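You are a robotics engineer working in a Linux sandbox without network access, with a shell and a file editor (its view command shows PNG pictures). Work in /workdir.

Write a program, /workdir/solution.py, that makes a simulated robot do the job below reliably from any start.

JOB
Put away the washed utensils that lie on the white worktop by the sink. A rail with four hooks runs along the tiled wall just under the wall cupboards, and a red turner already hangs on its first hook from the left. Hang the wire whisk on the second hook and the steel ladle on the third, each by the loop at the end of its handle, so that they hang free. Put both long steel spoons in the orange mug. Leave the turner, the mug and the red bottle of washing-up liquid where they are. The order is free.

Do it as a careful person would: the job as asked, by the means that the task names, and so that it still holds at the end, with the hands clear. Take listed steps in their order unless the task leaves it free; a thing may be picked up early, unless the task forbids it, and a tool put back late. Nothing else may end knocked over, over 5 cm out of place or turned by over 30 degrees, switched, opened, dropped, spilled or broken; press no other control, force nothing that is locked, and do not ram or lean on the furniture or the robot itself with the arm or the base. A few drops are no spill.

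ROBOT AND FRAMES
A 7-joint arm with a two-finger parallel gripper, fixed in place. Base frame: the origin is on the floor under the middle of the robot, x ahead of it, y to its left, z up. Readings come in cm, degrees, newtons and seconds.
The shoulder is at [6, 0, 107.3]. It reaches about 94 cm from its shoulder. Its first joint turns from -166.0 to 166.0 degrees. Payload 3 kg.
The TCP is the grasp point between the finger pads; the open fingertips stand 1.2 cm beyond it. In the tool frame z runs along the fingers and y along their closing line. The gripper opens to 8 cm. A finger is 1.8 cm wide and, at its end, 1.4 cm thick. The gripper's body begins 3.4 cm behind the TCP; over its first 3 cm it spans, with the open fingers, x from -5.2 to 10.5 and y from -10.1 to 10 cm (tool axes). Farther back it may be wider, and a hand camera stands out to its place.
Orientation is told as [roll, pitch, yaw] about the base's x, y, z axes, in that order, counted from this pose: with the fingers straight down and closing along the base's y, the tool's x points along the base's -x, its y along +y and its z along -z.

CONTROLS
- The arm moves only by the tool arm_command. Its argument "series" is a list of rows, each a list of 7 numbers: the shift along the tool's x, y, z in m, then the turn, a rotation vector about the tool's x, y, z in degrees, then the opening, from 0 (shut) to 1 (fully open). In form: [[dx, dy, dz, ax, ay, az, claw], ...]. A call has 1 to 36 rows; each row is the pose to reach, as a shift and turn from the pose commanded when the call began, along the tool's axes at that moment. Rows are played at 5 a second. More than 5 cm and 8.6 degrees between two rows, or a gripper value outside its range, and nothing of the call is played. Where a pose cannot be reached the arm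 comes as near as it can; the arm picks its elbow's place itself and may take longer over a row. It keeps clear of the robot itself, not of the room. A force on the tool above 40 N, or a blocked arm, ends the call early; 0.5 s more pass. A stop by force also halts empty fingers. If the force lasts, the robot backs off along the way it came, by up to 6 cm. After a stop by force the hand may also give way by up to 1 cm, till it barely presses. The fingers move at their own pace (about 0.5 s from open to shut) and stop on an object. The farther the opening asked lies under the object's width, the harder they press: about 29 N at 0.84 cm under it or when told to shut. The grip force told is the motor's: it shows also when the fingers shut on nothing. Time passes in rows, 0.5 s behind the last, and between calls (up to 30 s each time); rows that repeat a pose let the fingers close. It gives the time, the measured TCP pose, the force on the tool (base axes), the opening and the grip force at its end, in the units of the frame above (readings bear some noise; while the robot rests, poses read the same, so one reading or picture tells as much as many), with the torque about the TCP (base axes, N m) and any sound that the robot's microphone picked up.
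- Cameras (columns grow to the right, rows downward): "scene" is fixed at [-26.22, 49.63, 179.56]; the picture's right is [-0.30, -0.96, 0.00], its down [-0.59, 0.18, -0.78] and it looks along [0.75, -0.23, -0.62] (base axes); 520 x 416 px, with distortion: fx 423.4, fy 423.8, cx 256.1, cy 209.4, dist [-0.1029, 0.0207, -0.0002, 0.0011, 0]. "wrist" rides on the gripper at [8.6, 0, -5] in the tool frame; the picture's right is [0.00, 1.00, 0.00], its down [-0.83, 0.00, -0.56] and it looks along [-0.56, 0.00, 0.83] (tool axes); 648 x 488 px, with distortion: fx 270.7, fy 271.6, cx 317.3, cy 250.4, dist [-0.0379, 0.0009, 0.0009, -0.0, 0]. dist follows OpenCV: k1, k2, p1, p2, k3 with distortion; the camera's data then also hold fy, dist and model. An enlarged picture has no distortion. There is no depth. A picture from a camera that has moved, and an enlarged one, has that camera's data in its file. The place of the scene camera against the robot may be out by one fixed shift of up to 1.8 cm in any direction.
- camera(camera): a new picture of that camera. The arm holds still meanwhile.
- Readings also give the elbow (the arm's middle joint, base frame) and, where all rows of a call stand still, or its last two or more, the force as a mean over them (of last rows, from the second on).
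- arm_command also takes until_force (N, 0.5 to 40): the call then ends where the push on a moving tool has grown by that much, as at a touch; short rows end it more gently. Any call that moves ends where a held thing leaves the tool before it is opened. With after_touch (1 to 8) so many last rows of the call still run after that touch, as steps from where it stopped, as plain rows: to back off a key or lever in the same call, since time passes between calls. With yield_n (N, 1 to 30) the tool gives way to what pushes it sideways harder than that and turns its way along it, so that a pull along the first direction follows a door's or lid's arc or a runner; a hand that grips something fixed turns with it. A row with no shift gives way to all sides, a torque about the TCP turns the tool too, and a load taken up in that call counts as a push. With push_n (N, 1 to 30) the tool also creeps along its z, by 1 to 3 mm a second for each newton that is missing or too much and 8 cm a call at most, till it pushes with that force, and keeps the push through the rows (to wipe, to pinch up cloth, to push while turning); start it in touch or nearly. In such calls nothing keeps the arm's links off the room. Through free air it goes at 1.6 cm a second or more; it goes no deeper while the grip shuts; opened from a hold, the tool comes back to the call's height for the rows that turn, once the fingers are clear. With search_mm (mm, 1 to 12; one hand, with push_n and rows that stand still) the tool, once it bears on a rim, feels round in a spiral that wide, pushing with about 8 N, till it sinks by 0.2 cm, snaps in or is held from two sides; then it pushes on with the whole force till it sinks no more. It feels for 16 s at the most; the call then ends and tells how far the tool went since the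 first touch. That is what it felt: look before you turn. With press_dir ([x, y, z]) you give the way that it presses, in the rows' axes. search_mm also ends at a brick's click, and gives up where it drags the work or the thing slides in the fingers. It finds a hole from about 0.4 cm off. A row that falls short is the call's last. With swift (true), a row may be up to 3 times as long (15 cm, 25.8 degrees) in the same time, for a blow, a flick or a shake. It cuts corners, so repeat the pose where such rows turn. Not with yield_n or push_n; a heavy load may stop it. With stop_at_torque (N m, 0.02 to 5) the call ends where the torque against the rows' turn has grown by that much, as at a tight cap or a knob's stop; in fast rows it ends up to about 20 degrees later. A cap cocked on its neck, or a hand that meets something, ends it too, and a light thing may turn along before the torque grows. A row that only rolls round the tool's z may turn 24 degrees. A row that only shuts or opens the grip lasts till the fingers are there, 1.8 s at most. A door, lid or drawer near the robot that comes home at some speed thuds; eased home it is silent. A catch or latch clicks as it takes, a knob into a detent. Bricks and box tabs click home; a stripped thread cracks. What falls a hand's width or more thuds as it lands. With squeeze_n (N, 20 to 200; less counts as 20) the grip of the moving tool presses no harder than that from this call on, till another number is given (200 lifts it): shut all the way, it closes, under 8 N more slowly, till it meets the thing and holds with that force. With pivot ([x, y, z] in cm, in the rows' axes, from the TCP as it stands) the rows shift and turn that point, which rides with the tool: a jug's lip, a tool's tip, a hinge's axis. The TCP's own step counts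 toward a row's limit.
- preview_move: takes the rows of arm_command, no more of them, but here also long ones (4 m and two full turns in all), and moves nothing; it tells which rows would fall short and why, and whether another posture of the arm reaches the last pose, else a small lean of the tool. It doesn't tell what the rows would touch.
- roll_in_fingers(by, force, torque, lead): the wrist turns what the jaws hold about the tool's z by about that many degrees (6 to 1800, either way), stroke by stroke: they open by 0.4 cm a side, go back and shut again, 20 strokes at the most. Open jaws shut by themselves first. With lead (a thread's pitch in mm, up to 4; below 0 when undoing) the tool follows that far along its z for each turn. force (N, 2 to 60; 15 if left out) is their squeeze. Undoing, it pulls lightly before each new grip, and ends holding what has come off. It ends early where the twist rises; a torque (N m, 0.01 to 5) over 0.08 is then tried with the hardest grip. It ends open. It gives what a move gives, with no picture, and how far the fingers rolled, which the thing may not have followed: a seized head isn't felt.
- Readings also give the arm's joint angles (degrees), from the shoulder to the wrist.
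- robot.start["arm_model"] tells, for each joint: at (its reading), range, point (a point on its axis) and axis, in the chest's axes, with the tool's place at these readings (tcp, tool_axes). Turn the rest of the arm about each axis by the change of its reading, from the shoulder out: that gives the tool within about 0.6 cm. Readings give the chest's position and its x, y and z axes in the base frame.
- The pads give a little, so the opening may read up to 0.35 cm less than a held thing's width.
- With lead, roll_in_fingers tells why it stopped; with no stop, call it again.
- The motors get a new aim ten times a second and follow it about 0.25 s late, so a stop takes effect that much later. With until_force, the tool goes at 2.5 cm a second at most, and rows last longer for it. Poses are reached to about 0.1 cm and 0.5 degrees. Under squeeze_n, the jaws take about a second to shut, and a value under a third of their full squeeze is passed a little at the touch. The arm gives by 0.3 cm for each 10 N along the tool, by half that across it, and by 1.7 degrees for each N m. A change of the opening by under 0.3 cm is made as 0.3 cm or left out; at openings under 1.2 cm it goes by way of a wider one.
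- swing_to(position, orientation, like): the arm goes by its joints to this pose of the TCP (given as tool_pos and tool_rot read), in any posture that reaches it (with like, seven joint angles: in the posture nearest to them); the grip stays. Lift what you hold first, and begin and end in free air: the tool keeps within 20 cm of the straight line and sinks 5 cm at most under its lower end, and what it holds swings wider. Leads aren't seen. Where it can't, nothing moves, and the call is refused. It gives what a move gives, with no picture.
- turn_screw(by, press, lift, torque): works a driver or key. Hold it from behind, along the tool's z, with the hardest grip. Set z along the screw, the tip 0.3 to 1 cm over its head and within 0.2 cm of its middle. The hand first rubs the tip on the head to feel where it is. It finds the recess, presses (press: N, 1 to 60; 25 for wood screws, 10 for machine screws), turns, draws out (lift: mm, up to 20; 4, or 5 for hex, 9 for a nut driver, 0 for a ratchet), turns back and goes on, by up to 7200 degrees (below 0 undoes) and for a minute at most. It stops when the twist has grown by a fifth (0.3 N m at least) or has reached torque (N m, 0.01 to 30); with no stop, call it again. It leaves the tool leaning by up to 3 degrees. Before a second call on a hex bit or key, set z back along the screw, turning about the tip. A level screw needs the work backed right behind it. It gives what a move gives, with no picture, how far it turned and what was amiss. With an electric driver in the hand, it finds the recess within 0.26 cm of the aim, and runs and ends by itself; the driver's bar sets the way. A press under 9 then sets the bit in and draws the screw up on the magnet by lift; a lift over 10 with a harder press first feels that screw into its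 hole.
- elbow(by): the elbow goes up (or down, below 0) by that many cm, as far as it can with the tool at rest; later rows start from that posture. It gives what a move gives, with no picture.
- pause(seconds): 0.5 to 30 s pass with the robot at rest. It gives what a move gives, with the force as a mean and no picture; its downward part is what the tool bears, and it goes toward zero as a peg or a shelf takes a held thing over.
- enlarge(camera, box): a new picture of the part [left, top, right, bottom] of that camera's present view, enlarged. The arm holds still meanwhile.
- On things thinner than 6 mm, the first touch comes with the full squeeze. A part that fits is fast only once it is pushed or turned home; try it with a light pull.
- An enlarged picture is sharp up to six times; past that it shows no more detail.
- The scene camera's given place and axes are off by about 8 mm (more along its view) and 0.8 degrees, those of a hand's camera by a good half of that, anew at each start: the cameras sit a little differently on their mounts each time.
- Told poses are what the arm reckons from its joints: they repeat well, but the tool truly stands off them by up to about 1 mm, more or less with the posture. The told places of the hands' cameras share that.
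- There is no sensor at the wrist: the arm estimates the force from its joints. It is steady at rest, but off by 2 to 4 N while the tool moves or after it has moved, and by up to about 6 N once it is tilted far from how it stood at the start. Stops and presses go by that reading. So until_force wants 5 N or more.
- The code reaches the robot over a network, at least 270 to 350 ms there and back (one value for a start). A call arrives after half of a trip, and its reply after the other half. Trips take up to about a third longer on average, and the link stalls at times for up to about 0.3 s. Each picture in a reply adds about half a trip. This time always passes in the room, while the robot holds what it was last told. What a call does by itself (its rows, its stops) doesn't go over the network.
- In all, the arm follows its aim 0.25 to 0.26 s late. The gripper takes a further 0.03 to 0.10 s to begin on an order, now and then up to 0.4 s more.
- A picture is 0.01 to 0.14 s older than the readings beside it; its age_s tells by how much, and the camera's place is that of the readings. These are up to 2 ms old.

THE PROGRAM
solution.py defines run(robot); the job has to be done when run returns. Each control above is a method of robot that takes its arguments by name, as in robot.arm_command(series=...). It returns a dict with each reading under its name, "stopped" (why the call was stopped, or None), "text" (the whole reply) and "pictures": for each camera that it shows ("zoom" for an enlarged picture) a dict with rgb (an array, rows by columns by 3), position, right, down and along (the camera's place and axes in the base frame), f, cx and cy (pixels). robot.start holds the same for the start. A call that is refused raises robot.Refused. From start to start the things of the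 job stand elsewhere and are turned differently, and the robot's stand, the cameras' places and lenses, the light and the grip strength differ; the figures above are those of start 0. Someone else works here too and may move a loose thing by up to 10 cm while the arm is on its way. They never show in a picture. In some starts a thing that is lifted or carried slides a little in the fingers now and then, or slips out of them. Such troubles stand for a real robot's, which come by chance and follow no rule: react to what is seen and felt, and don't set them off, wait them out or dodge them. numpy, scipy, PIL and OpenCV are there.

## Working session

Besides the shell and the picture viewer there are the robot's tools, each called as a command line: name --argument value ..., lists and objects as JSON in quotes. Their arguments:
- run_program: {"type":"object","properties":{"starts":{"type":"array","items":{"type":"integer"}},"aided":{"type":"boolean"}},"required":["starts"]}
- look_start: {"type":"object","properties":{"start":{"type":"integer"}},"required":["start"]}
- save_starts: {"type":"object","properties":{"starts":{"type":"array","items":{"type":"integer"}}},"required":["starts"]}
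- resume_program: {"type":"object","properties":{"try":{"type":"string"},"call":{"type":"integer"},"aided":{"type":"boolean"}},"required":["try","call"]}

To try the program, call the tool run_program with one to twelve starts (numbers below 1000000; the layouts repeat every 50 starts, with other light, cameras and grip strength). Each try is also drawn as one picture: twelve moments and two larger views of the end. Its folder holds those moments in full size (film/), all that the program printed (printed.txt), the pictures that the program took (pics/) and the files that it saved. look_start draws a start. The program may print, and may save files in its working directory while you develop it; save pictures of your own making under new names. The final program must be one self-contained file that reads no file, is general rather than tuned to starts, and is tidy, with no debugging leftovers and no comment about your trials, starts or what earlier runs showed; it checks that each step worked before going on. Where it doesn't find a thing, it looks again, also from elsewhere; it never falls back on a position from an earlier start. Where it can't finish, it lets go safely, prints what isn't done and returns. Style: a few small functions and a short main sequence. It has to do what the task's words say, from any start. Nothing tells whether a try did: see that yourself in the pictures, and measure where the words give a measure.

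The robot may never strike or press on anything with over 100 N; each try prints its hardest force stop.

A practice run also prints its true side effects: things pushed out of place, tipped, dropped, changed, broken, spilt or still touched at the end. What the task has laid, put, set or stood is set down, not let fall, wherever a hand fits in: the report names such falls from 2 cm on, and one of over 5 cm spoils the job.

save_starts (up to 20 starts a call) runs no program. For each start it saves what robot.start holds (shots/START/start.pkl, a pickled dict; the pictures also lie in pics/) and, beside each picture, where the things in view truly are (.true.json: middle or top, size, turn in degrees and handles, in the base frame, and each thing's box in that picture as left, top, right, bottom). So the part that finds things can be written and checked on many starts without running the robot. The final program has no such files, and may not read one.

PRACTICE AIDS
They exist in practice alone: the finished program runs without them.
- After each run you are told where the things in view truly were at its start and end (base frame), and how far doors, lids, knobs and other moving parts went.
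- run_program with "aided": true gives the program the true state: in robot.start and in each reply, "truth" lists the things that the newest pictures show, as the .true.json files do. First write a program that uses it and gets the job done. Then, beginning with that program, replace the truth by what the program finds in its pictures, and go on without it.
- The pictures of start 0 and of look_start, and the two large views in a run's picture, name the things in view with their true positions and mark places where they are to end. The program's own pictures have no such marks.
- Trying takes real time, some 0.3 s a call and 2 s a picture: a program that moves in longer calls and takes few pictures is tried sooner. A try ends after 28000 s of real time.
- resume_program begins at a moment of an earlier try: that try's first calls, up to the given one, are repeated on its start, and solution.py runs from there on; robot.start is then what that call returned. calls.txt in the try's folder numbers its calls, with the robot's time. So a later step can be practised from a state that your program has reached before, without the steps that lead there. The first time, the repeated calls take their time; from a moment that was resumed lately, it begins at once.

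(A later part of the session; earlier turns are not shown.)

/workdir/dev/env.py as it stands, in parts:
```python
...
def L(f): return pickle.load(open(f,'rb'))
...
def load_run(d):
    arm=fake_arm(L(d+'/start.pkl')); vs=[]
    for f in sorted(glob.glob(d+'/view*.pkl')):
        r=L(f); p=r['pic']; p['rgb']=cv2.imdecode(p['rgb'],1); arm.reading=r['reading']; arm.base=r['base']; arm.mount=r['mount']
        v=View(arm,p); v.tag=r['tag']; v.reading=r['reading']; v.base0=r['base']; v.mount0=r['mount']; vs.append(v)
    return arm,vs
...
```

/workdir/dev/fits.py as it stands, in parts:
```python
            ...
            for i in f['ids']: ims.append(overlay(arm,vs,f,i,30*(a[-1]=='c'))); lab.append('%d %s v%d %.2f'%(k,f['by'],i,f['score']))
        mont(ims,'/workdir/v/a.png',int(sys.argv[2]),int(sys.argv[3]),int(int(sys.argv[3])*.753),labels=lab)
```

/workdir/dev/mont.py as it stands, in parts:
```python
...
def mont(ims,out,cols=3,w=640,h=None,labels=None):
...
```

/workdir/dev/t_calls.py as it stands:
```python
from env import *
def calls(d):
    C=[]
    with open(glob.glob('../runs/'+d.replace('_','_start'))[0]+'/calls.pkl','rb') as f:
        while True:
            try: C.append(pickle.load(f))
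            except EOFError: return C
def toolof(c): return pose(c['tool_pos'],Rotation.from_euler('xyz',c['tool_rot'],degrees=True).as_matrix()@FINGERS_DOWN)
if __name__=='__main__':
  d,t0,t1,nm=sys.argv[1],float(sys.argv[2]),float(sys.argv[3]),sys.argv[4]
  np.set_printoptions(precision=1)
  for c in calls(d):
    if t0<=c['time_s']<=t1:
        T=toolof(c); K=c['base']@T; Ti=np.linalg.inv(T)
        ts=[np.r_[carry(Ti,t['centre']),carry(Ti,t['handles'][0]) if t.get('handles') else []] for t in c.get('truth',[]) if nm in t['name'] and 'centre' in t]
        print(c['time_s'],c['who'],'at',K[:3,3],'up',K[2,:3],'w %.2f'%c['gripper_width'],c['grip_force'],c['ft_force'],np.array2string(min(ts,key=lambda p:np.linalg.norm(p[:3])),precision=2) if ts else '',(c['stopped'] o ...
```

```bash
cd /workdir; s=110; grep "ladle\|FAILED\|STOP\|TRUE\|lead\|grip\|righted\|lowered" runs/048_start$s/log.txt | sed -n '/hook ladle/,$p' | grep -v "hangs" | cut -c1-170 | head -75
```

```text
[252/452] hook ladle 0.69 [  0.03 -10.56 142.61] [22, 23]
[269/487] close ladle 0.79 [ 0.6  -0.54 -0.06 -0.1  -0.   -1.06] 0.00 24
[281/500] close ladle 0.61 [-0.    0.22  0.    0.07 -0.    0.76] 0.00 25
[288/508] grip 1.13 22.00
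[289/511] STOP pick stopped in row 3: the held thing left the tool; the commanded pose is now the measured one [1.3, 2.0, -1.2] [  60.9   -7.4   19.1  148.6    2.1   36.7
[289/511]    TRUE in hand pick [ 4.53  0.06 -0.93 10.02  0.17  1.97] 
[289/511] FAILED the arm stopped: stopped in row 3: the held thing left the tool; the commanded pose is now the measured one
[347/593] spot ladle 0.76 [-22.02 -24.41] 0.39
[403/664] hook ladle 0.69 [  0.04 -10.19 142.43] [32, 33]
[418/686] close ladle 0.20 [  -2.85    0.6    -0.04 -147.38   10.21   28.13] -150.00 34
[418/686] FAILED the ladle is no longer where it was seen
[458/747] spot ladle 0.54 [-21.86 -15.32] -0.23
[458/757] spot ladle 0.54 [-21.85 -15.31] -0.21
[513/823] hook ladle 0.73 [ -0.12 -10.14 142.4 ] [40, 41]
[531/853] close ladle 0.83 [ 0.5   0.33 -0.05  0.04 -0.    0.41] 0.00 42
[542/866] close ladle 0.70 [-0.   -0.38  0.    0.03 -0.    0.35] 0.00 43
[549/875] grip 1.13 22.00
[550/877]    TRUE in hand pick [ 4.57 -0.13 -2.89 10.04  0.12 -0.06] 
[552/882] held ladle 1.24 [ 0.   -0.1   0.24  0.   -1.48  0.28] 1.13 44
[552/883] lead 5
[562/898]    TRUE in hand come_to_hook [ 4.53 -0.15 -2.88 10.19 -0.06 -0.58] [-0.04 -0.02  0.01  0.15 -0.18 -0.52]
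[564/902] STOP come_to_hook the held thing left the tool; the commanded pose is now the measured one [1.4, 1.6, -0.3] [100.2 -23.3 -23.3 136.   49.1  64.7 -15.7]
[564/902]    TRUE in hand come_to_hook [  9.67 -18.99  13.    15.24 -19.18  15.61] [  5.14 -18.84  15.89   5.05 -19.12  16.19]
[564/902] FAILED the arm stopped: the held thing left the tool; the commanded pose is now the measured one
[627/999] spot ladle 0.43 [-65.68 -25.21] -147.37
[627/1014] spot ladle 0.43 [-65.73 -25.13] -147.72
[674/1069] grip 0.84 21.70
[676/1071]    TRUE in hand pick [-7.93  0.    1.8 ] 
[678/1074] STOP pick stopped in row 6: the held thing left the tool; the commanded pose is now the measured one [0.5, 0.3, 0.9] [ 56.9 -16.7  -1.5 141.   -6.9  55.6  92.4
[678/1074]    TRUE in hand pick [-4.85 -0.71 13.76] [ 3.08 -0.71 11.96]
[678/1074] FAILED the arm stopped: stopped in row 6: the held thing left the tool; the commanded pose is now the measured one
[725/1137] spot ladle 0.38 [-64.73 -25.05] -150.11
[725/1148] spot ladle 0.39 [-64.73 -25.07] -150.00
[766/1189] grip 0.84 22.30
[767/1191]    TRUE in hand pick [-7.13 -0.13  1.74] 
[769/1194] STOP pick stopped in row 6: the held thing left the tool; the commanded pose is now the measured one [1.3, -0.6, -1.0] [ 26.1 -19.6  29.5 140.1   4.8  57.2  89
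[769/1194]    TRUE in hand pick [-3.95 -0.1  14.41] [ 3.18  0.03 12.67]
[769/1194] FAILED the arm stopped: stopped in row 6: the held thing left the tool; the commanded pose is now the measured one
[830/1290] spot ladle 0.40 [-65.6  -25.35] -147.19
[830/1327] spot ladle 0.40 [-65.6  -25.36] -147.17
[884/1383] grip 0.78 22.30
[886/1386]    TRUE in hand pick [-5.1   0.03  1.51] 
[891/1397]    TRUE in hand stand_in_mug [-5.08 -0.    1.79] [ 0.02 -0.03  0.29]
[903/1415]    TRUE in hand stand_in_mug [-4.99 -0.02  2.1 ] [ 0.09 -0.02  0.3 ]
[915/1434] lowered 0 0.24 [0.4, -3.0, -0.2] stopped in row 28: the force on the tool changed by as much as was asked; the commanded pose now lies on the row's line, as fa
[917/1436]    TRUE in hand stand_in_mug [-6.47 -0.9   2.35] [-1.48 -0.88  0.25]
[973/1514] grip 0.78 22.00
[974/1517]    TRUE in hand pick [-5.3  -0.03  1.54] 
[992/1549]    TRUE in hand stand_in_mug [-5.4   0.05  1.09] [-0.1   0.08 -0.45]
[992/1549] lowered 0 -0.04 [0.7, -2.7, -2.1] None 0.78
[993/1551]    TRUE in hand stand_in_mug [-5.97 -0.82  1.86] [-0.57 -0.87  0.77]
[1039/1612] hook ladle 0.70 [ -0.09 -10.11 142.38] [81, 82]
[1054/1636] close ladle 0.79 [ -0.51  -0.23  -0.89 -29.97   2.41   5.9 ] -84.00 83
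[1073/1660] righted -84.00 [1.3, 0.8, 0.0] None [-0.    0.02  0.04]
[1080/1675] close ladle 0.75 [ -0.62   1.33  -0.34 -83.76   8.77   7.12] -84.00 84
[1099/1698] righted -84.00 [0.7, 1.3, -0.1] None [-0.02  0.08  0.04]
[1104/1711] close ladle 0.82 [  0.12   1.4   -0.41 -83.76   8.32   7.62] -84.00 85
[1124/1733] righted -84.00 [2.5, 0.7, 0.3] None [-0.01  0.05  0.02]
[1129/1745] close ladle 0.79 [ -0.12   1.42  -0.39 -83.76   8.43   7.5 ] -84.00 86
[1148/1766] righted -84.00 [0.1, 1.0, -0.9] None [0.04 0.02 0.02]
[1152/1771] FAILED the ladle will not lie on its handle
[1202/1848] spot ladle 0.47 [-65.75 -25.75] -146.20
[1202/1853] spot ladle 0.49 [-65.43 -24.91] -147.03
[1268/1935] hook ladle 0.65 [  0.   -10.41 142.48] [93, 94]
[1282/1955] close ladle 0.74 [ -0.38  -0.1   -0.72 -29.96   2.59   5.83] -84.00 95
[1302/1978] righted -84.00 [1.4, 1.1, -1.3] None [-0.01  0.02  0.  ]
[1309/1992] close ladle 0.82 [ -0.09   1.37  -0.39 -83.76   8.7    7.19] -84.00 96
[1328/2012] righted -84.00 [1.6, 1.1, 0.2] None [ 0.01 -0.02 -0.06]
[1335/2027] close ladle 0.80 [ -0.12   1.41  -0.39 -83.76   8.5    7.42] -84.00 97
[1354/2047] righted -84.00 [0.2, 0.5, -0.4] None [0.04 0.05 0.01]
[1361/2059] close ladle 0.78 [ -0.24   1.4   -0.38 -83.76   8.42   7.51] -84.00 98
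[1380/2078] righted -84.00 [1.2, 0.6, 0.0] None [-0.02  0.02 -0.05]
[1384/2083] FAILED the ladle will not lie on its handle
[1431/2151] spot ladle 0.42 [-65.8  -25.13] -147.61
[1431/2157] spot ladle 0.42 [-65.81 -25.16] -147.53
```

```bash
cd /workdir/dev; cat > t_out.py <<'E'
from t_calls import *
import collections
tot=collections.defaultdict(collections.Counter)
for d in sorted(glob.glob('../runs/03[1-9]_*')+glob.glob('../runs/04[058]_*')+glob.glob('../runs/05*')):
    nm=d.split('/')[-1].replace('_start','_')
    try: C=calls(nm)
    except Exception: continue
    cur=None; out=[]
    for c in C:
        h=c['holding']
        if h and not cur: cur=[h.split()[-1],'ok']
        if cur and h and c['stopped'] and 'left the tool' in c['stopped'] and cur[1]=='ok': cur[1]='LOST:'+c['who']
        if cur and not h: out.append(cur); cur=None
    for o in out: tot[o[0],'old' if nm<'041' else 'new'][o[1]]+=1
for k in sorted(tot): print(k,dict(tot[k]))
E
./py t_out.py; ./py t_calls.py 048_116 425 456 ladle | cut -c1-200; ./py t_calls.py 048_126 300 322 ladle | cut -c1-200
```

```text
('ladle', 'new') {'ok': 20, 'LOST:pick': 4, 'LOST:come_to_hook': 4, 'LOST:lay_down': 1}
('ladle', 'old') {'LOST:pick': 9, 'LOST:thread_ladle': 3, 'ok': 49, 'LOST:come_to_hook': 3, 'LOST:lay_down': 1}
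('spoon', 'new') {'ok': 44, 'LOST:pick': 5, 'LOST:stand_in_mug': 2}
('spoon', 'old') {'LOST:free_hand': 1, 'ok': 74, 'LOST:pick': 4}
('whisk', 'new') {'ok': 23}
('whisk', 'old') {'ok': 41, 'LOST:pick': 1}
426.0 come_to_hook at [-35.3 -20.7 119.3] up [ 1.  -0.1  0.1] w 1.10 33.5 [4.8, 0.1, 1.1] [ 4.2  -0.09 -2.91  9.75  0.03 -0.21] 
427.3 come_to_hook at [-33.4 -21.2 119.4] up [ 0.9 -0.3  0.2] w 1.10 32.9 [4.1, -0.7, 2.4] [ 4.19 -0.1  -2.93  9.8  -0.04 -0.18] 
432.1 come_to_hook at [-12.4  -7.  129.4] up [ 0.9 -0.3  0.2] w 1.10 33.1 [4.3, -0.8, 2.0] [ 4.11 -0.1  -2.95  9.77  0.05 -0.29] 
437.3 thread_ladle at [ -7.1  -4.7 127.1] up [ 0.9 -0.3  0.2] w 1.12 32.9 [8.9, -0.8, 14.7] [ 3.43  0.16 -3.42  9.24  0.07 -1.38] 
439.3 thread_ladle at [ -7.   -4.7 127.1] up [ 0.9 -0.3  0.2] w 1.12 33.5 [6.5, -0.3, 2.7] [ 3.49  0.12 -3.36  9.3   0.06 -1.23] stopped in row 6: the force on the tool changed by
443.7 thread_ladle at [-12.2  -7.1 129.2] up [ 0.9 -0.3  0.2] w 1.12 33.1 [6.8, 1.5, 2.3] [ 3.46  0.16 -3.4   9.29  0.13 -1.33] 
449.0 thread_ladle at [ -7.3  -4.  127.6] up [ 0.9 -0.3  0.1] w 1.12 32.9 [13.1, -2.8, 21.1] [ 2.93 -0.28 -3.73  8.97 -0.12 -2.39] 
450.3 free_hand at [ -7.3  -4.  127.6] up [ 0.9 -0.3  0.1] w 1.12 33.1 [13.3, -2.9, 21.4] [ 2.93 -0.27 -3.74  8.96 -0.11 -2.4 ] 
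451.8 lay_down at [ -8.5  -3.9 126.7] up [ 1. -0.  0.] w 1.67 32.7 [17.6, 3.2, 14.7] [ 3.48  1.34 -4.4   9.44  2.98 -3.48] 
453.2 lay_down at [ -9.4  -3.4 125.8] up [ 1.   0.1 -0. ] w 0.00 25.7 [5.0, 1.1, 3.6] [-34.66  -5.64  19.95 -28.7   -4.46  21.31] the held thing left the tool; the commanded pose i
454.5 free_hand at [ -9.3  -3.5 125.8] up [ 1.   0.1 -0. ] w 0.00 25.7 [5.5, 0.8, 2.3] [-36.52  -3.29  29.07 -32.23  -1.5   33.33] 
455.9 free_hand at [ -9.3  -3.5 125.8] up [ 1.   0.1 -0. ] w 1.20 0.0 [5.4, 0.7, 2.4] [-38.84  -4.97  35.88 -36.97  -3.83  41.74] 
300.4 come_to_hook at [-39.4 -21.4 106.4] up [-0.1 -0.2 -1. ] w 1.12 24.9 [0.1, -0.8, -0.5] [ 5.03 -0.14 -2.88 10.53 -0.03  0.05] 
301.8 come_to_hook at [-39.2 -21.2 107. ] up [-0.2 -0.2 -1. ] w 1.12 25.9 [0.4, 0.4, -0.9] [ 5.03 -0.13 -2.86 10.47 -0.02 -0.01] 
303.4 come_to_hook at [-38.8 -20.5 108.2] up [-0.3 -0.1 -0.9] w 1.12 25.7 [0.0, 0.6, -0.4] [ 5.03 -0.07 -2.84 10.5  -0.03 -0.  ] 
305.0 come_to_hook at [-38.2 -19.7 109.9] up [-0.5  0.1 -0.9] w 1.12 26.3 [0.7, 0.4, 1.3] [ 5.03 -0.12 -2.88 10.55 -0.    0.02] 
306.7 come_to_hook at [-38.2 -18.8 109.7] up [-0.5  0.4 -0.8] w 1.12 26.7 [0.7, 1.1, 0.3] [ 5.09 -0.04 -2.81 10.49  0.01 -0.02] 
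308.3 come_to_hook at [-38.2 -18.1 110.2] up [-0.3  0.6 -0.7] w 1.12 25.7 [0.3, 0.8, 1.1] [ 5.06 -0.07 -2.79 10.56  0.01 -0.02] 
309.9 come_to_hook at [-37.7 -17.6 111.2] up [-0.   0.8 -0.6] w 1.12 26.2 [0.0, -0.7, -1.4] [ 5.09 -0.06 -2.82 10.66 -0.03  0.05] 
311.6 come_to_hook at [-37.3 -17.4 112.6] up [ 0.4  0.8 -0.4] w 1.12 25.6 [-0.3, 0.6, -0.3] [ 5.09 -0.17 -2.82 10.58 -0.02 -0.01] 
313.3 come_to_hook at [-36.6 -17.7 113.3] up [ 0.7  0.6 -0.3] w 1.12 26.0 [0.1, 0.6, 1.2] [ 5.06 -0.09 -2.8  10.6  -0.04  0.03] 
314.9 come_to_hook at [-36.1 -18.6 114.2] up [ 1.   0.3 -0.1] w 1.12 25.5 [-1.3, 0.7, -0.7] [ 5.05 -0.13 -2.8  10.6  -0.03  0.01] 
316.6 come_to_hook at [-35.5 -20.1 115.3] up [ 1.  -0.1  0.1] w 1.75 26.0 [-0.7, 1.3, 2.2] [-8.69  0.2  -2.69 -3.15  0.12  0.07] 
318.2 come_to_hook at [-35.2 -22.2 116.4] up [ 0.8 -0.5  0.2] w 1.98 0.2 [-0.4, 2.0, 1.0] [-11.89   0.31  -5.08  -6.86  -0.    -1.45] 
319.6 free_hand at [-35.2 -22.2 116.4] up [ 0.8 -0.5  0.2] w 0.46 25.9 [0.1, 3.3, 3.1] [-11.9    0.3   -5.1   -6.91   0.13  -1.46] 
```

```bash
cd /workdir/dev; cat > t_sv.py <<'E'
from fits import *
# last survey views of runs
ims=[];lab=[]
for r in sys.argv[1:]:
    d=glob.glob('../runs/'+r.replace('_','_start'))[0]; fs=sorted(glob.glob(d+'/view*.pkl')); out=[]
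    for f in fs[::-1]:
        v=L(f)
        if v['tag']=='survey': out.append((f,v))
        if len(out)==9: break
    for f,v in out[::-1]:
        if len(ims)%5==0 or 1: ims.append(cv2.imdecode(v['pic']['rgb'],1)); lab.append(r+' '+f[-7:-4])
    ims=ims; 
sel=[i for i in range(len(ims)) if i%9 in (0,1,2,4,5,6)]
mont([ims[i] for i in sel],'/workdir/v/a.png',6,330,248,labels=[lab[i] for i in sel])
E
./py t_sv.py 048_108 048_110 048_126 048_116 040_84; grep "spot ladle" ../runs/048_start108/log.txt | tail -8
```

```text
[1034/1663] spot ladle 0.29 [-39.24  11.35] 88.23
[1034/1669] spot ladle 0.29 [-39.24  11.35] 88.23
[1104/1782] spot ladle 0.32 [-38.84  11.33] 87.78
[1104/1790] spot ladle 0.29 [-38.84  11.29] 87.20
[1178/1899] spot ladle 0.29 [-39.24  11.29] 88.27
[1178/1905] spot ladle 0.29 [-38.72  11.34] 87.07
[1252/2011] spot ladle 0.32 [-39.1   11.17] 88.84
[1252/2018] spot ladle 0.31 [-38.79  11.33] 87.21
```

View /workdir/v/a.png

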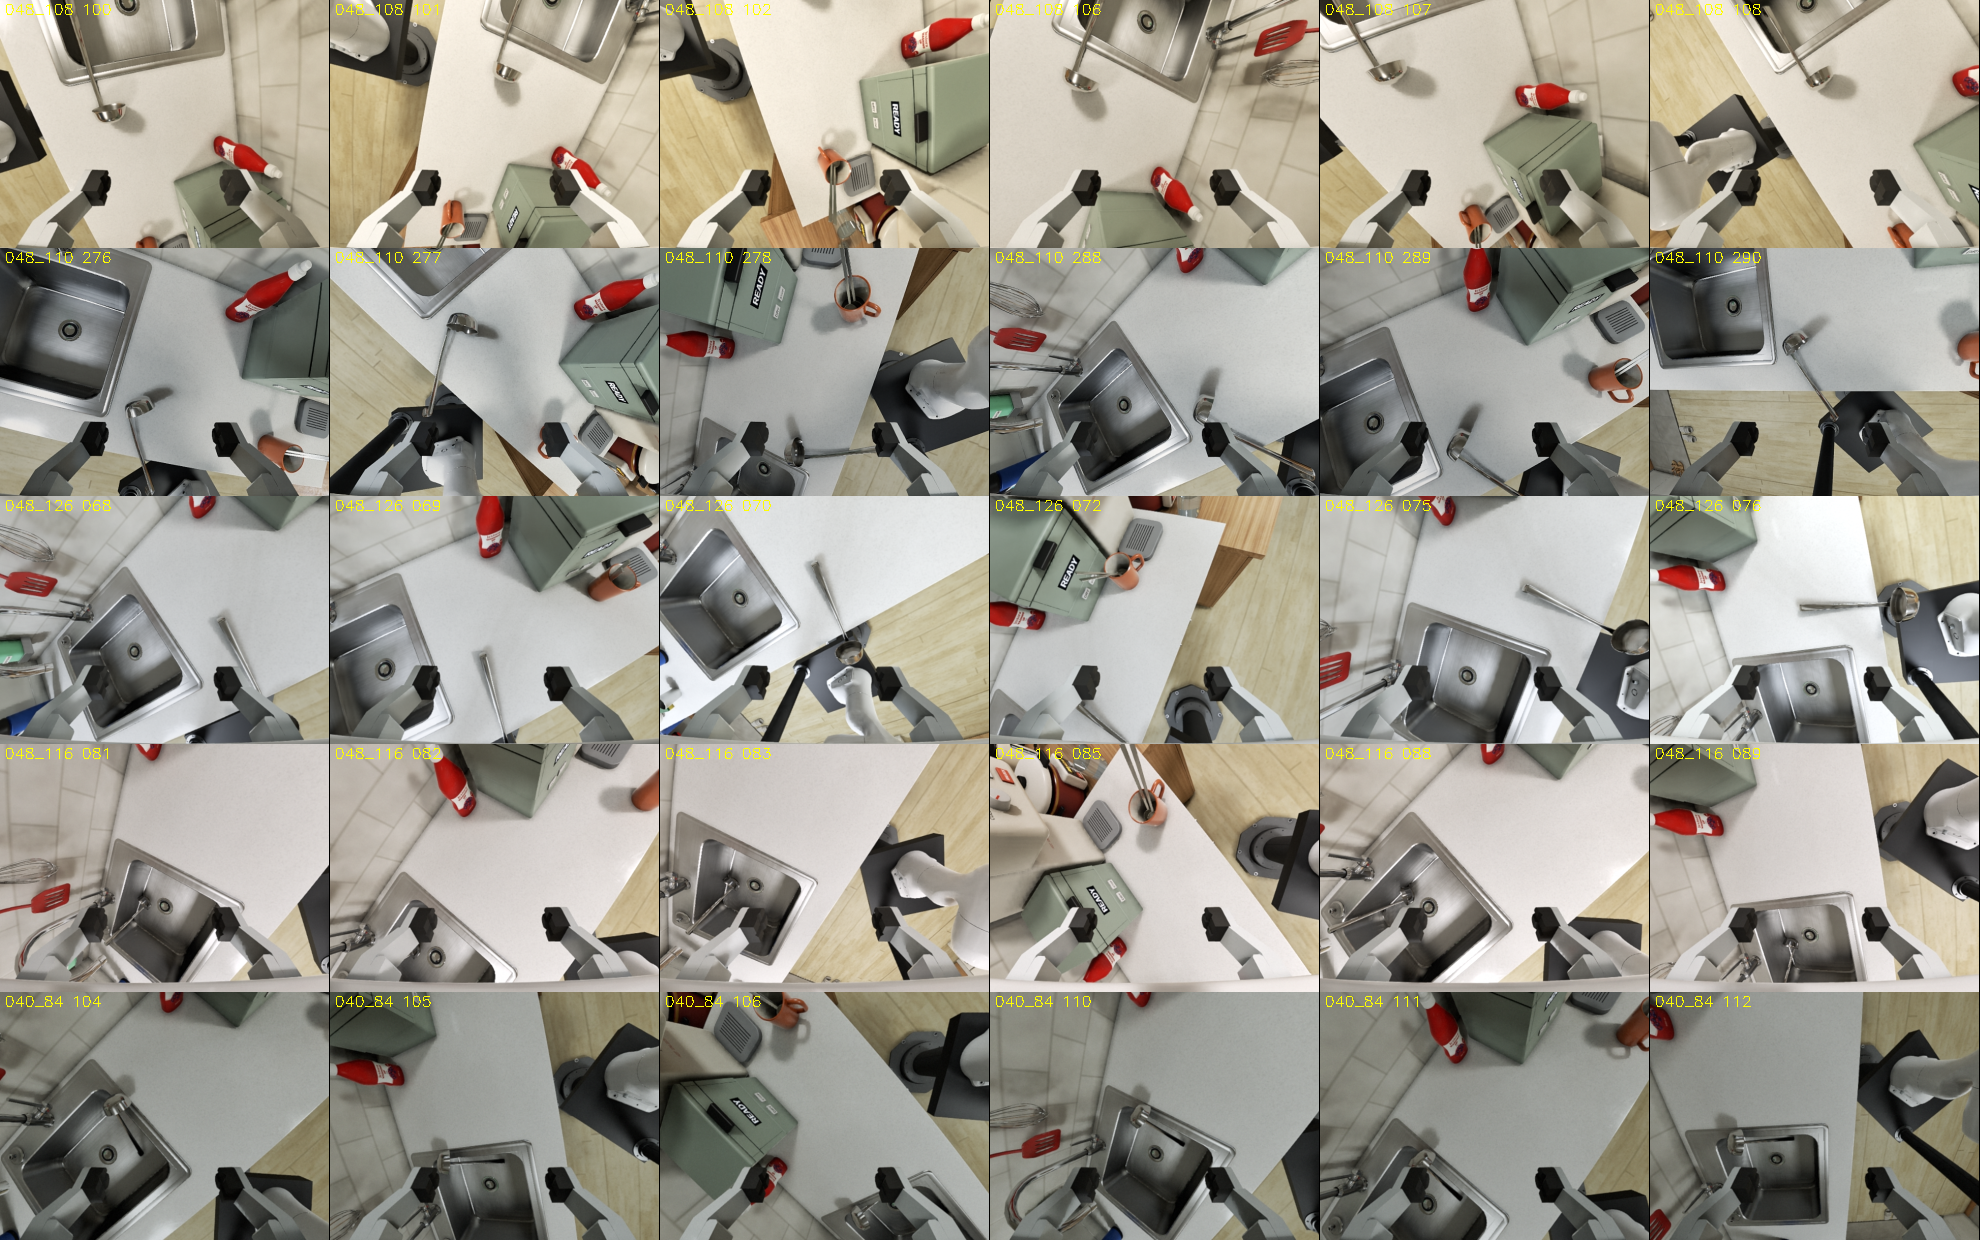

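```bash
cd /workdir; wc -l src/*.py; cat src/a_geometry.py src/b_model.py src/c_arm.py
```

```text
   81 src/a_geometry.py
  100 src/b_model.py
  278 src/c_arm.py
  191 src/d_view.py
   33 src/e_kitchen.py
  133 src/f_things.py
   56 src/g_survey.py
  231 src/h_pick.py
  174 src/i_hang.py
  112 src/j_mug.py
   73 src/k_job.py
 1462 total
"""Hang the whisk and the ladle on their hooks and stand both long spoons in the mug.

Lengths are in cm, angles in degrees and poses are 4 x 4 matrices.  Once the kitchen has been found in the
pictures, all is reckoned in its frame: x towards the wall, y to the left along it, z up from the floor, with
the origin under the second hook.
"""
import collections
import contextlib
import copy
import itertools

import cv2
import numpy as np
from scipy import ndimage
from scipy.spatial.transform import Rotation

X, Y, Z = np.eye(3)
RANDOM = np.random.default_rng(0)


class Failed(Exception):
    """A step did not work."""


# ---------------------------------------------------------------- geometry

def unit(v):
    return np.asarray(v, float) / np.linalg.norm(v, axis=-1, keepdims=True)


def pose(position=(0, 0, 0), axes=np.eye(3)):
    T = np.eye(4)
    T[:3, :3], T[:3, 3] = axes, position
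    return T


def turn(axis, angle):
    return pose(axes=Rotation.from_rotvec(np.asarray(axis, float) * angle, degrees=True).as_matrix())


def nudge(six):
    """The pose made of a shift and a rotation vector."""
    return pose(six[:3]) @ turn(six[3:], 1)


def as_six(T):
    return np.r_[T[:3, 3], Rotation.from_matrix(T[:3, :3]).as_rotvec(degrees=True)]


def between(A, B):
    """Pose B as seen from pose A."""
    return np.linalg.solve(A, B)


def back(tool, distance):
    return tool @ pose(-distance * Z)


def heading(v):
    return np.degrees(np.arctan2(v[1], v[0]))


def carry(T, points):
    return np.asarray(points, float) @ T[:3, :3].T + T[:3, 3]


def carry_balls(T, balls):
    return np.c_[carry(T, balls[:, :3]), balls[:, 3]]


def ball_row(first, last, count):
    """Balls (x, y, z, radius) evenly spaced from one to another."""
    return np.linspace(first, last, count)


def glide(A, B, step, swivel):
    """Poses after A up to B, at most so many cm and degrees apart."""
    six = as_six(between(A, B))
    count = int(max(np.linalg.norm(six[:3]) / step, np.linalg.norm(six[3:]) / swivel)) + 1
    return [A @ nudge(six * (k + 1) / count) for k in range(count)]


# ---------------------------------------------------------------- the arm and the kitchen as bodies

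LINKS = [(0, 0, 0), (0, 0, -90), (0, 31.6, 90), (8.25, 0, 90), (-8.25, 38.4, -90), (0, 0, 90), (8.8, 0, 90)]
SENSE, ZERO = np.array([1, 1, 1, -1, 1, -1, 1]), np.array([0, 0, 0, 0, 0, 180, 180])
LOWEST, HIGHEST = np.array([-160, -95, -160, 33, -160, -29, -206]), np.array([160, 95, 160, 166, 160, 157, 116])
SHOULDER, WRIST_TO_TCP = np.array([6, 0, 107.3]), 20.7
FINGERS_DOWN = np.diag([-1.0, 1, -1])
ARM_BALLS = {2: [(0, 0, -18, 6.2), (0, 0, -10, 6.2), (4, 2, -4, 6.2), (8.25, 5, 0, 6)],
             3: [(0, 0, 5, 6), (-4, 4, 1, 6.2), (-8.25, 10, 0, 6.2)],
             4: [(0, 0, -22, 6), (0, 4, -18, 5), (0, 8, -13, 3.8), (0, 9, -8, 3.8), (0, 8.3, 0, 5.2), (0, 4, 0, 5.4)],
             5: [(0, 0, 0.8, 5.2), (8.8, 4.3, 0, 5.3), (8.8, -1.5, 0, 4.8)]}
HAND_BALLS = np.vstack([ball_row((0, -8.3, z, 2.1), (0, 8.3, z, 2.1), 9) for z in (-5.2, -8.2)]
                       + [[(0, 0, -13.5, 5), (0, 7.5, -12, 2.8), (0, -7.5, -12, 2.8), (-3.8, 0, -6.4, 2.9),
                           (5.5, 0, -8, 1.4), (9.4, 0, -6.2, 2.4)]])
STAND_BALLS = np.vstack([ball_row((4, 0, 80, 11), (6, 0, 107, 10), 4), ball_row((-16, 17, 76, 5.5), (-16, 17, 150, 5.5), 14),
                         ball_row((-13, 10, 155, 9), (-13, 26, 155, 9), 3)])

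WORKTOP = 91.0
FRONT, RIGHT_END, WALL = -56.2, -92.3, 5.5
SINK = (-46.7, 3.3, -6.8, 46.2)
FURNITURE = np.array([                                 # boxes: lowest corner, highest corner
    [(FRONT, -300, 0), (99, 300, WORKTOP)],
    [(FRONT - 4, -300, 0), (99, 300, 86)],             # handles of the floor units
    [(WALL, -300, 0), (99, 300, 300)],
    [(-27.8, -300, 151.5), (99, 300, 300)],            # wall cupboards
    [(-32.5, -300, 155), (99, 300, 300)],              # their handles
    [(1.2, -30, 146), (99, 20, 150)],                  # rail
    [(-22.5, 18, 110), (3, 23, 128.5)],                # tap
    [(-5, 10, 91), (3, 26, 112)],
    [(-22, 32, 91), (99, 300, 128)],                   # second tap and soap
    [(-60, 50, 91), (99, 300, 135)],                   # things beyond the sink
    [(-1.5, 8.3, 119), (2, 11.7, 144)],                # turner
    [(-2, 6, 110), (2, 14, 120)],
    [(-7, -42.5, 91), (2, -33, 114)],                  # bottle
    [(-25.2, -67.5, 91), (99, -44.2, 117)],            # waste dryer
    [(-28.5, -60.5, 110), (-24, -51, 116)],            # the handle of its lid
    [(-25, -91, 91), (99, -69.5, 132.5)],              # water purifier
    [(-39, -91, 116), (99, -69.5, 132.5)],
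    [(-37.5, -88.5, 91), (99, -71.5, 93.3)],           # its tray
    [(-60, -300, 0), (99, -93, 104)],                  # things on the next table
    [(-30, -300, 0), (99, -91, 150)]])


def link_poses(base, joints):
    """For n postures, the poses of the seven links and of the tool: n x 8 x 4 x 4."""
    angles = np.radians(np.atleast_2d(joints) * SENSE + ZERO)
    T, poses = base @ pose(SHOULDER), []
    for (length, offset, twist), c, s in zip(LINKS, np.cos(angles.T), np.sin(angles.T)):
        ct, st = np.cos(np.radians(twist)), np.sin(np.radians(twist))
        step = np.tile([[0, 0, 0, length], [0, 0, -st, -st * offset], [0, 0, ct, ct * offset], [0, 0, 0, 1]], (len(c), 1, 1))
        step[:, :3, :2] = np.array([[c, -s], [s * ct, c * ct], [s * st, c * st]]).transpose(2, 0, 1)
        T = T @ step
        poses.append(T)
    return np.stack(poses + [T @ pose(WRIST_TO_TCP * Z)], 1)


def solve_joints(base, goal, seeds, rounds=40):
    """The postures near the seeds that bring the tool to the goal, and which of them do."""
    joints = np.array(np.atleast_2d(seeds), float)
    for _ in range(rounds):
        links = link_poses(base, joints)
        tool = links[:, 7]
        miss = np.c_[(goal[:3, 3] - tool[:, :3, 3]) / 30,
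                     Rotation.from_matrix(goal[:3, :3] @ tool[:, :3, :3].transpose(0, 2, 1)).as_rotvec()]
        there = np.abs(miss).max(1) < 0.002
        if there.all():
            break
        axes = links[:, :7, :3, 2] * SENSE[:, None]
        J = np.concatenate([np.cross(axes, tool[:, None, :3, 3] - links[:, :7, :3, 3]) / 30, axes], 2)
        J[((joints <= LOWEST) | (joints >= HIGHEST)) & (RANDOM.random(joints.shape) < 0.7)] = 0
        step = (J @ np.linalg.solve(J.transpose(0, 2, 1) @ J + 0.001 * np.eye(6), miss[..., None]))[..., 0]
        step *= 0.5 / np.maximum(np.abs(step).max(1, keepdims=True), 0.5)
        joints = np.clip(joints + np.degrees(step), LOWEST, HIGHEST)
    return joints, there


def placed(poses, balls):
    """Balls that ride on each of n poses: n x balls x 4."""
    balls = np.asarray(balls, float)
    centres = balls[:, :3] @ poses[:, :3, :3].transpose(0, 2, 1) + poses[:, None, :3, 3]
    return np.concatenate([centres, np.broadcast_to(balls[:, 3:], centres.shape[:2] + (1,))], 2)


def gap_to_boxes(balls, boxes):
    x, y, z = (np.maximum(boxes[:, 0, k] - balls[..., k, None], balls[..., k, None] - boxes[:, 1, k]) for k in range(3))
    distance = np.sqrt(sum(np.maximum(outside, 0) ** 2 for outside in (x, y, z))) + np.minimum(np.maximum(np.maximum(x, y), z), 0)
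    return (distance.min(-1) - balls[..., 3]).min(-1, initial=99)


def gap_to_balls(balls, others):
    a, b = balls[..., :3], others[..., :3].swapaxes(-1, -2)
    distance = np.sqrt(np.abs((a ** 2).sum(-1, keepdims=True) + (b ** 2).sum(-2, keepdims=True) - 2 * a @ b))
    return ((distance - others[..., None, :, 3]).min(-1, initial=99) - balls[..., 3]).min(-1, initial=99)


def finger_balls(opening):
    return np.array([(x, side * (opening / 2 + y), z, r) for side in (-1, 1)
                     for x, y, z, r in ((0.3, 0.7, 0.5, 0.7), (-0.3, 0.7, 0.5, 0.7), (0, 0.7, -0.5, 0.9), (0, 1.7, -2.2, 1.2))])


# ---------------------------------------------------------------- moving

NO_BALLS = np.zeros((0, 4))
MOST_ELBOW_LEAN = 0.55                                 # the sine of it; farther out the robot picks postures of its own
OVER_THINGS = WORKTOP + 9                              # between places the hand keeps above all that lies about
SAFE = np.array([(FRONT + 6, -70, 0), (0, SINK[2] - 11, 120)])     # what slips in this box falls a short way, onto the worktop


def connect(ends, free):
    """A chain of postures between two, by two random trees that grow together; empty if they don't."""
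    trees = [[[end]] for end in ends]
    for attempt in range(1500):
        sample = ends[0] + RANDOM.random() * (ends[1] - ends[0]) + RANDOM.normal(0, min(8 + attempt / 3, 60), 7)
        sample, reached = np.clip(sample, LOWEST, HIGHEST), []
        for tree in trees:
            branch = min(tree, key=lambda way: np.linalg.norm(way[-1] - sample))
            nearer = branch[-1] + 20 * unit(sample - branch[-1] + 1e-9)
            if free(branch[-1], sample):
                tree.append(branch + [sample])
                reached.append(tree[-1])
            elif free(branch[-1], nearer):
                tree.append(branch + [nearer])
        if len(reached) == 2:
            return reached[0] + reached[1][-2::-1]
    return []


def shortened(way, free):
    """The chain of postures, with its corners left out or pulled in as far as there is room."""
    for _ in range(30 * len(way)):
        k = RANDOM.integers(1, len(way) - 1)
        corner = way[k] + RANDOM.random(7) ** 2 * ((way[k - 1] + way[k + 1]) / 2 - way[k])
        if len(way) > 3 and free(way[k - 1], way[k + 1]):
            del way[k]
        elif free(way[k - 1], corner, way[k + 1]):
            way[k] = corner
    return way


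class Arm:
    """The robot, with what is known of the room round it."""

    def __init__(self, robot):
        self.robot = robot
        self.base = np.eye(4)                          # the robot's place in the kitchen
        self.mount = np.eye(4)                         # the hand camera's true place, seen from its told one
        self.clutter = {}                              # balls round each loose thing, by name
        self.holding, self.held = None, np.eye(4)      # the name of the held thing and its pose in the tool's frame
        self.load = NO_BALLS                           # balls round it, in the same frame
        self.refused = []                              # postures that the robot would not go to
        self.reading = robot.start
        self.told = self.measured()                    # the pose last commanded, in the robot's frame
        self.opening = min(8.0, self.width)

    def measured(self):
        axes = Rotation.from_euler("xyz", self.reading["tool_rot"], degrees=True).as_matrix() @ FINGERS_DOWN
        return pose(self.reading["tool_pos"], axes)

    tool = property(lambda self: self.base @ self.measured())
    aim = property(lambda self: self.base @ self.told)
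    joints = property(lambda self: np.array(self.reading["joint angles"], float))
    width = property(lambda self: self.reading["gripper_width"])

    @contextlib.contextmanager
    def allowing(self, name):
        """For a while, let the hand come to the named thing."""
        balls = self.clutter.pop(name)
        try:
            yield
        finally:
            self.clutter[name] = balls

    def emptied(self):
        """A twin for planning that leaves the load out."""
        twin = copy.copy(self)
        twin.load = NO_BALLS
        return twin

    def tool_for(self, place):
        """The tool's pose that puts the held thing in this one."""
        return place @ np.linalg.inv(self.held)

    def gap(self, balls, boxes=FURNITURE):
        """For n sets of balls, the room that each leaves."""
        around = np.vstack([carry_balls(self.base, STAND_BALLS[4:]), *self.clutter.values()])
        return np.minimum(gap_to_boxes(balls, boxes), gap_to_balls(balls, around))

    def hand_room(self, tools, opening=None):
        """For n poses of the tool, the room round the hand and its load.  Only the fingers may touch the worktop."""
        fingers = np.vstack([finger_balls(self.opening if opening is None else opening), self.load])
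        return np.minimum(self.gap(placed(tools, HAND_BALLS)), self.gap(placed(tools, fingers), FURNITURE[2:]) + 0.3)

    def room(self, joints, opening=None, above=0):
        """For n postures, the room round the arm, its hand and its load; the last two also keep above a height."""
        links = link_poses(self.base, joints)
        limbs = {k: placed(links[:, k], balls) for k, balls in ARM_BALLS.items()}
        hand, load = placed(links[:, 7], np.vstack([HAND_BALLS, finger_balls(self.opening)])), placed(links[:, 7], self.load)
        trunk = np.concatenate([limbs[2], placed(np.tile(self.base, (len(links), 1, 1)), STAND_BALLS[:4])], 1)
        return np.min([self.hand_room(links[:, 7], opening), self.gap(np.concatenate([*limbs.values()], 1)) - 1,
                       gap_to_balls(np.concatenate([limbs[5], hand], 1), trunk) - 1,
                       gap_to_balls(load, np.concatenate([trunk, limbs[3], limbs[4]], 1)),
                       np.concatenate([hand, load], 1).dot([0, 0, 1, -1]).min(1) - above,
                       60 * (MOST_ELBOW_LEAN - np.abs(links[:, 3, 2, 2])),
                       *[np.abs(joints - posture).max(1) / 4 - 2 for posture in self.refused]], 0)

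    def ranked(self, tools, costs, opening=None):
        """The numbers of those poses that are free and within reach, the cheapest and most comfortable first."""
        tools = np.array(tools)
        wrist = tools[:, :3, 3] - WRIST_TO_TCP * tools[:, :3, 2] - carry(self.base, SHOULDER)
        reach = np.hypot((wrist * tools[:, :3, 2]).sum(1), np.linalg.norm(np.cross(wrist, tools[:, :3, 2]), axis=1) - LINKS[6][0])
        room = self.hand_room(tools, opening)
        costs = costs + 2 * np.exp(-np.maximum(room, 0)) + np.exp((np.abs(reach - 47) - 23) / 2)
        return [k for k in np.argsort(costs) if room[k] > 0.4 and 22 < reach[k] < 70.8]

    def plan(self, ways, opening, away=0):
        """Of the ways, which come best first, an early one that the arm follows with ease: its number and first posture.

        At the end of a way the hand lets go and draws back by 'away'."""
        options, empty = [], self.emptied()
        for number, way in enumerate(ways):
            if options and len(options) > 4 * (min(options)[0] - 1):
                break
            poses = [T for A, B in zip(way, way[1:]) for T in glide(A, B, 3, 10)]
            retreat = glide(way[-1], back(way[-1], away), 3, 10)
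            if min(self.hand_room(np.array([way[0], *poses]), opening).min(), empty.hand_room(np.array(retreat), opening).min()) > 0.3:
                starts = self.postures(way[0])
                paths = self.follow(starts[self.room(starts, opening) > 0.3][:12], poses + retreat)
                rooms = np.array([min(self.room(path[:-len(retreat)], opening).min(), empty.room(path, opening).min()) for path in paths])
                costs = [self.strain(path).max() + np.abs(path[0] - self.joints).mean() / 100 for path in paths] + np.exp(-rooms)
                if (rooms > 0.3).any():
                    best = np.argmin(costs + 99 * (rooms <= 0.3))
                    options.append((costs[best] + len(options) / 10, number, paths[best][0]))
        if not options:
            raise Failed("the arm can't get there")
        return min(options)[1:]

    def postures(self, goal, count=60):
        """Postures that put the tool at the goal, the handiest first."""
        seeds = RANDOM.uniform(LOWEST, HIGHEST, (count, 7))
        reach = carry(np.linalg.inv(self.base), goal[:3, 3]) - SHOULDER
        seeds[:, :3] = RANDOM.normal((np.degrees(np.arctan2(reach[1], reach[0])), 10, 0), (35, 30, 45), (count, 3))
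        seeds[0] = self.joints
        joints, there = solve_joints(self.base, goal, np.clip(seeds, LOWEST, HIGHEST))
        joints = joints[there]
        return joints[np.argsort(self.strain(joints) + np.abs(joints - self.joints).mean(1) / 100)]

    def strain(self, joints):
        """How near postures are to the joints' limits, to a straight wrist and to a dropped elbow."""
        slack = np.minimum(joints - LOWEST, HIGHEST - joints)
        elbow = link_poses(self.base, joints)[:, 3, 2, 3]
        return np.exp(-slack / 8).sum(1) + np.exp(-(joints[:, 5] / 12) ** 2) / 2 + (140 - elbow) / 25

    def follow(self, starts, poses):
        """The postures that the arm passes through along the poses, from each of the starts from which it can."""
        paths = starts[:, None]
        for goal in poses:
            joints, there = solve_joints(self.base, goal, paths[:, -1], 12)
            paths = np.hstack([paths, joints[:, None]])[there & (np.abs(joints - paths[:, -1]).max(1) < 30)]
        return paths

    def go_along(self, joints, poses):
        """How many of the poses the arm gets through with ease from this posture, and its posture there."""
        for count, goal in enumerate(poses):
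            paths = self.follow(joints[None], [goal])
            if not len(paths) or self.room(paths[0, 1:], above=OVER_THINGS)[0] < min(2, self.room(paths[0, :1])[0] - 0.1):
                return count, joints
            joints = paths[0, 1]
        return len(poses), joints

    def route(self, goal, stray):
        """Postures on a free way from the present one to the goal, if one is found.  A load may stray so far from where it is safe."""
        ends = np.array([self.joints, goal])
        at_ends = self.room(ends, above=OVER_THINGS)
        middle = lambda joints: placed(link_poses(self.base, joints)[:, 7], self.load)[..., :3].mean(1) if len(self.load) else SAFE
        bounds = np.vstack([SAFE, middle(ends)])

        def free(*corners):
            line = np.vstack([np.linspace(a, b, int(np.abs(b - a).max() / 2) + 2) for a, b in zip(corners, corners[1:])])
            from_ends = np.abs(line[:, None] - ends).max(2)
            return ((np.abs(middle(line) - (bounds.min(0) + bounds.max(0)) / 2) < np.ptp(bounds, axis=0) / 2 + stray).all()
                    and (self.room(line, above=OVER_THINGS) > np.minimum(3, (at_ends - 0.3 + from_ends / 12).min(1))).all())

        return list(ends) if free(*ends) else shortened(connect(ends, free), free)

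    def swing(self, start, goal):
        """Go straight in the joints, in steps that are the shorter the less room there is; tells whether the arm did."""
        line = np.linspace(start, goal, 9)
        tools = link_poses(np.eye(4), line)[:, 7]
        places = tools[:, :3, 3]
        bulge = np.linalg.norm(places - np.linspace(places[0], places[-1], 9), axis=1).max()
        if np.abs(goal - start).max() > max(22, 4 * self.room(line).min()) or bulge > 6 or places[:, 2].min() < places[[0, -1], 2].min() - 2:
            return self.swing(start, line[4]) and self.swing(line[4], goal)
        with contextlib.suppress(self.robot.Refused):
            angles = Rotation.from_matrix(tools[-1, :3, :3] @ FINGERS_DOWN).as_euler("xyz", degrees=True)
            self.reading = self.robot.swing_to(position=places[-1].tolist(), orientation=angles.tolist(), like=goal.tolist())
            self.arrived(tools[-1])
            if np.abs(self.joints - goal)[3:].max() < 8:
                return True
        note("refused", start, goal, self.joints)
        self.refused.append(goal)
        return False

    def arrived(self, told, may_stop=False):
        off = as_six(between(told, self.measured()))
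        short = np.linalg.norm(off[:3]) > 0.8 or np.linalg.norm(off[3:]) > 4
        self.told = self.measured() if self.reading["stopped"] or short else told
        if (self.reading["stopped"] or short) and not may_stop:
            raise Failed(f"the arm stopped: {self.reading['stopped'] or 'short of its aim'}")

    def travel(self, goal):
        for stray in (2, 10, 99, 99):
            way = self.route(goal, stray)
            if way and all(self.swing(start, end) for start, end in zip(way, way[1:])):
                return
        raise Failed("the arm finds no way there")

    def move(self, *poses, step=4.0, swivel=8.0, openings=(), **options):
        """Take the tool through the poses in straight lines, then the fingers through the openings."""
        rows = [(T, self.opening) for A, B in zip((self.aim, *poses), poses) for T in glide(A, B, step, swivel)]
        rows += [(poses[-1] if poses else self.aim, opening) for opening in openings]
        self.opening = rows[-1][1]
        for k in range(0, len(rows), 36):
            series = [[*(as_six(between(self.aim, T)) / (100, 100, 100, 1, 1, 1)), opening / 8] for T, opening in rows[k:k + 36]]
            self.reading = self.robot.arm_command(series=np.array(series).tolist(), **options)
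            self.arrived(between(self.base, rows[k:k + 36][-1][0]), may_stop=bool(options))
            if self.reading["stopped"]:
                break

    def approach(self, goal):
        """Go near things, slowly enough to stop gently at one that is not where it seems."""
        self.move(goal, step=0.5, until_force=14)
        if self.reading["stopped"]:
            raise Failed("the hand met something on its way")

    def release(self, openings, distance):
        """Open the fingers step by step and draw the hand straight back."""
        self.move(openings=openings)
        self.holding, self.load = None, NO_BALLS
        self.move(back(self.aim, distance), step=1.5)

    def look(self, points=None, margin=1.0):
        """A picture from the hand camera, enlarged round the points if any are given."""
        if points is None:
            return View(self, self.robot.camera(camera="wrist")["pictures"]["wrist"])
        start = self.robot.start["pictures"]["wrist"]
        size = np.array(start["rgb"].shape[1::-1])
        seen = carry(np.linalg.inv(self.tool @ self.lens), np.atleast_2d(points))
        pixels = start["f"] * seen[:, :2] / seen[:, 2:] + (start["cx"], start["cy"])
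        half = np.ptp(pixels, axis=0) / 2 + margin * start["f"] / seen[:, 2].min()
        half = size * np.clip((half / size).max(), 1 / 12, 0.499)
        middle = np.clip((pixels.max(0) + pixels.min(0)) / 2, half, size - half)
        box = np.r_[middle - half, middle + half].round().astype(int).tolist()
        return View(self, self.robot.enlarge(camera="wrist", box=box)["pictures"]["zoom"])

    @property
    def lens(self):
        """The hand camera's pose in the tool's frame."""
        start = self.robot.start
        axes = Rotation.from_euler("xyz", start["tool_rot"], degrees=True).as_matrix() @ FINGERS_DOWN
        return between(pose(start["tool_pos"], axes), camera_pose(start["pictures"]["wrist"])) @ self.mount

    def face(self, target, eyes, rolls=range(0, 360, 30)):
        """Go with the empty hand where its camera looks at the target from the first of the eyes that it can get to, and open it."""
        for eye in eyes:
            along = unit(np.subtract(target, eye))
            right = unit(np.cross(along, Z + 0.01 * X))
            upright = pose(eye, np.c_[right, np.cross(along, right), along])
            joints = np.vstack([self.postures(upright @ turn(Z, roll) @ turn(X, -12) @ np.linalg.inv(self.lens), 8) for roll in rolls])
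            joints = joints[self.room(joints, 8, OVER_THINGS) > 2]
            if len(joints):
                break
        else:
            raise Failed("no free place to look from")
        self.travel(joints[np.argmin(self.strain(joints) + np.abs(joints - self.joints).mean(1) / 25)])
        if self.opening < 8:
            self.move(openings=(8, 8))
```

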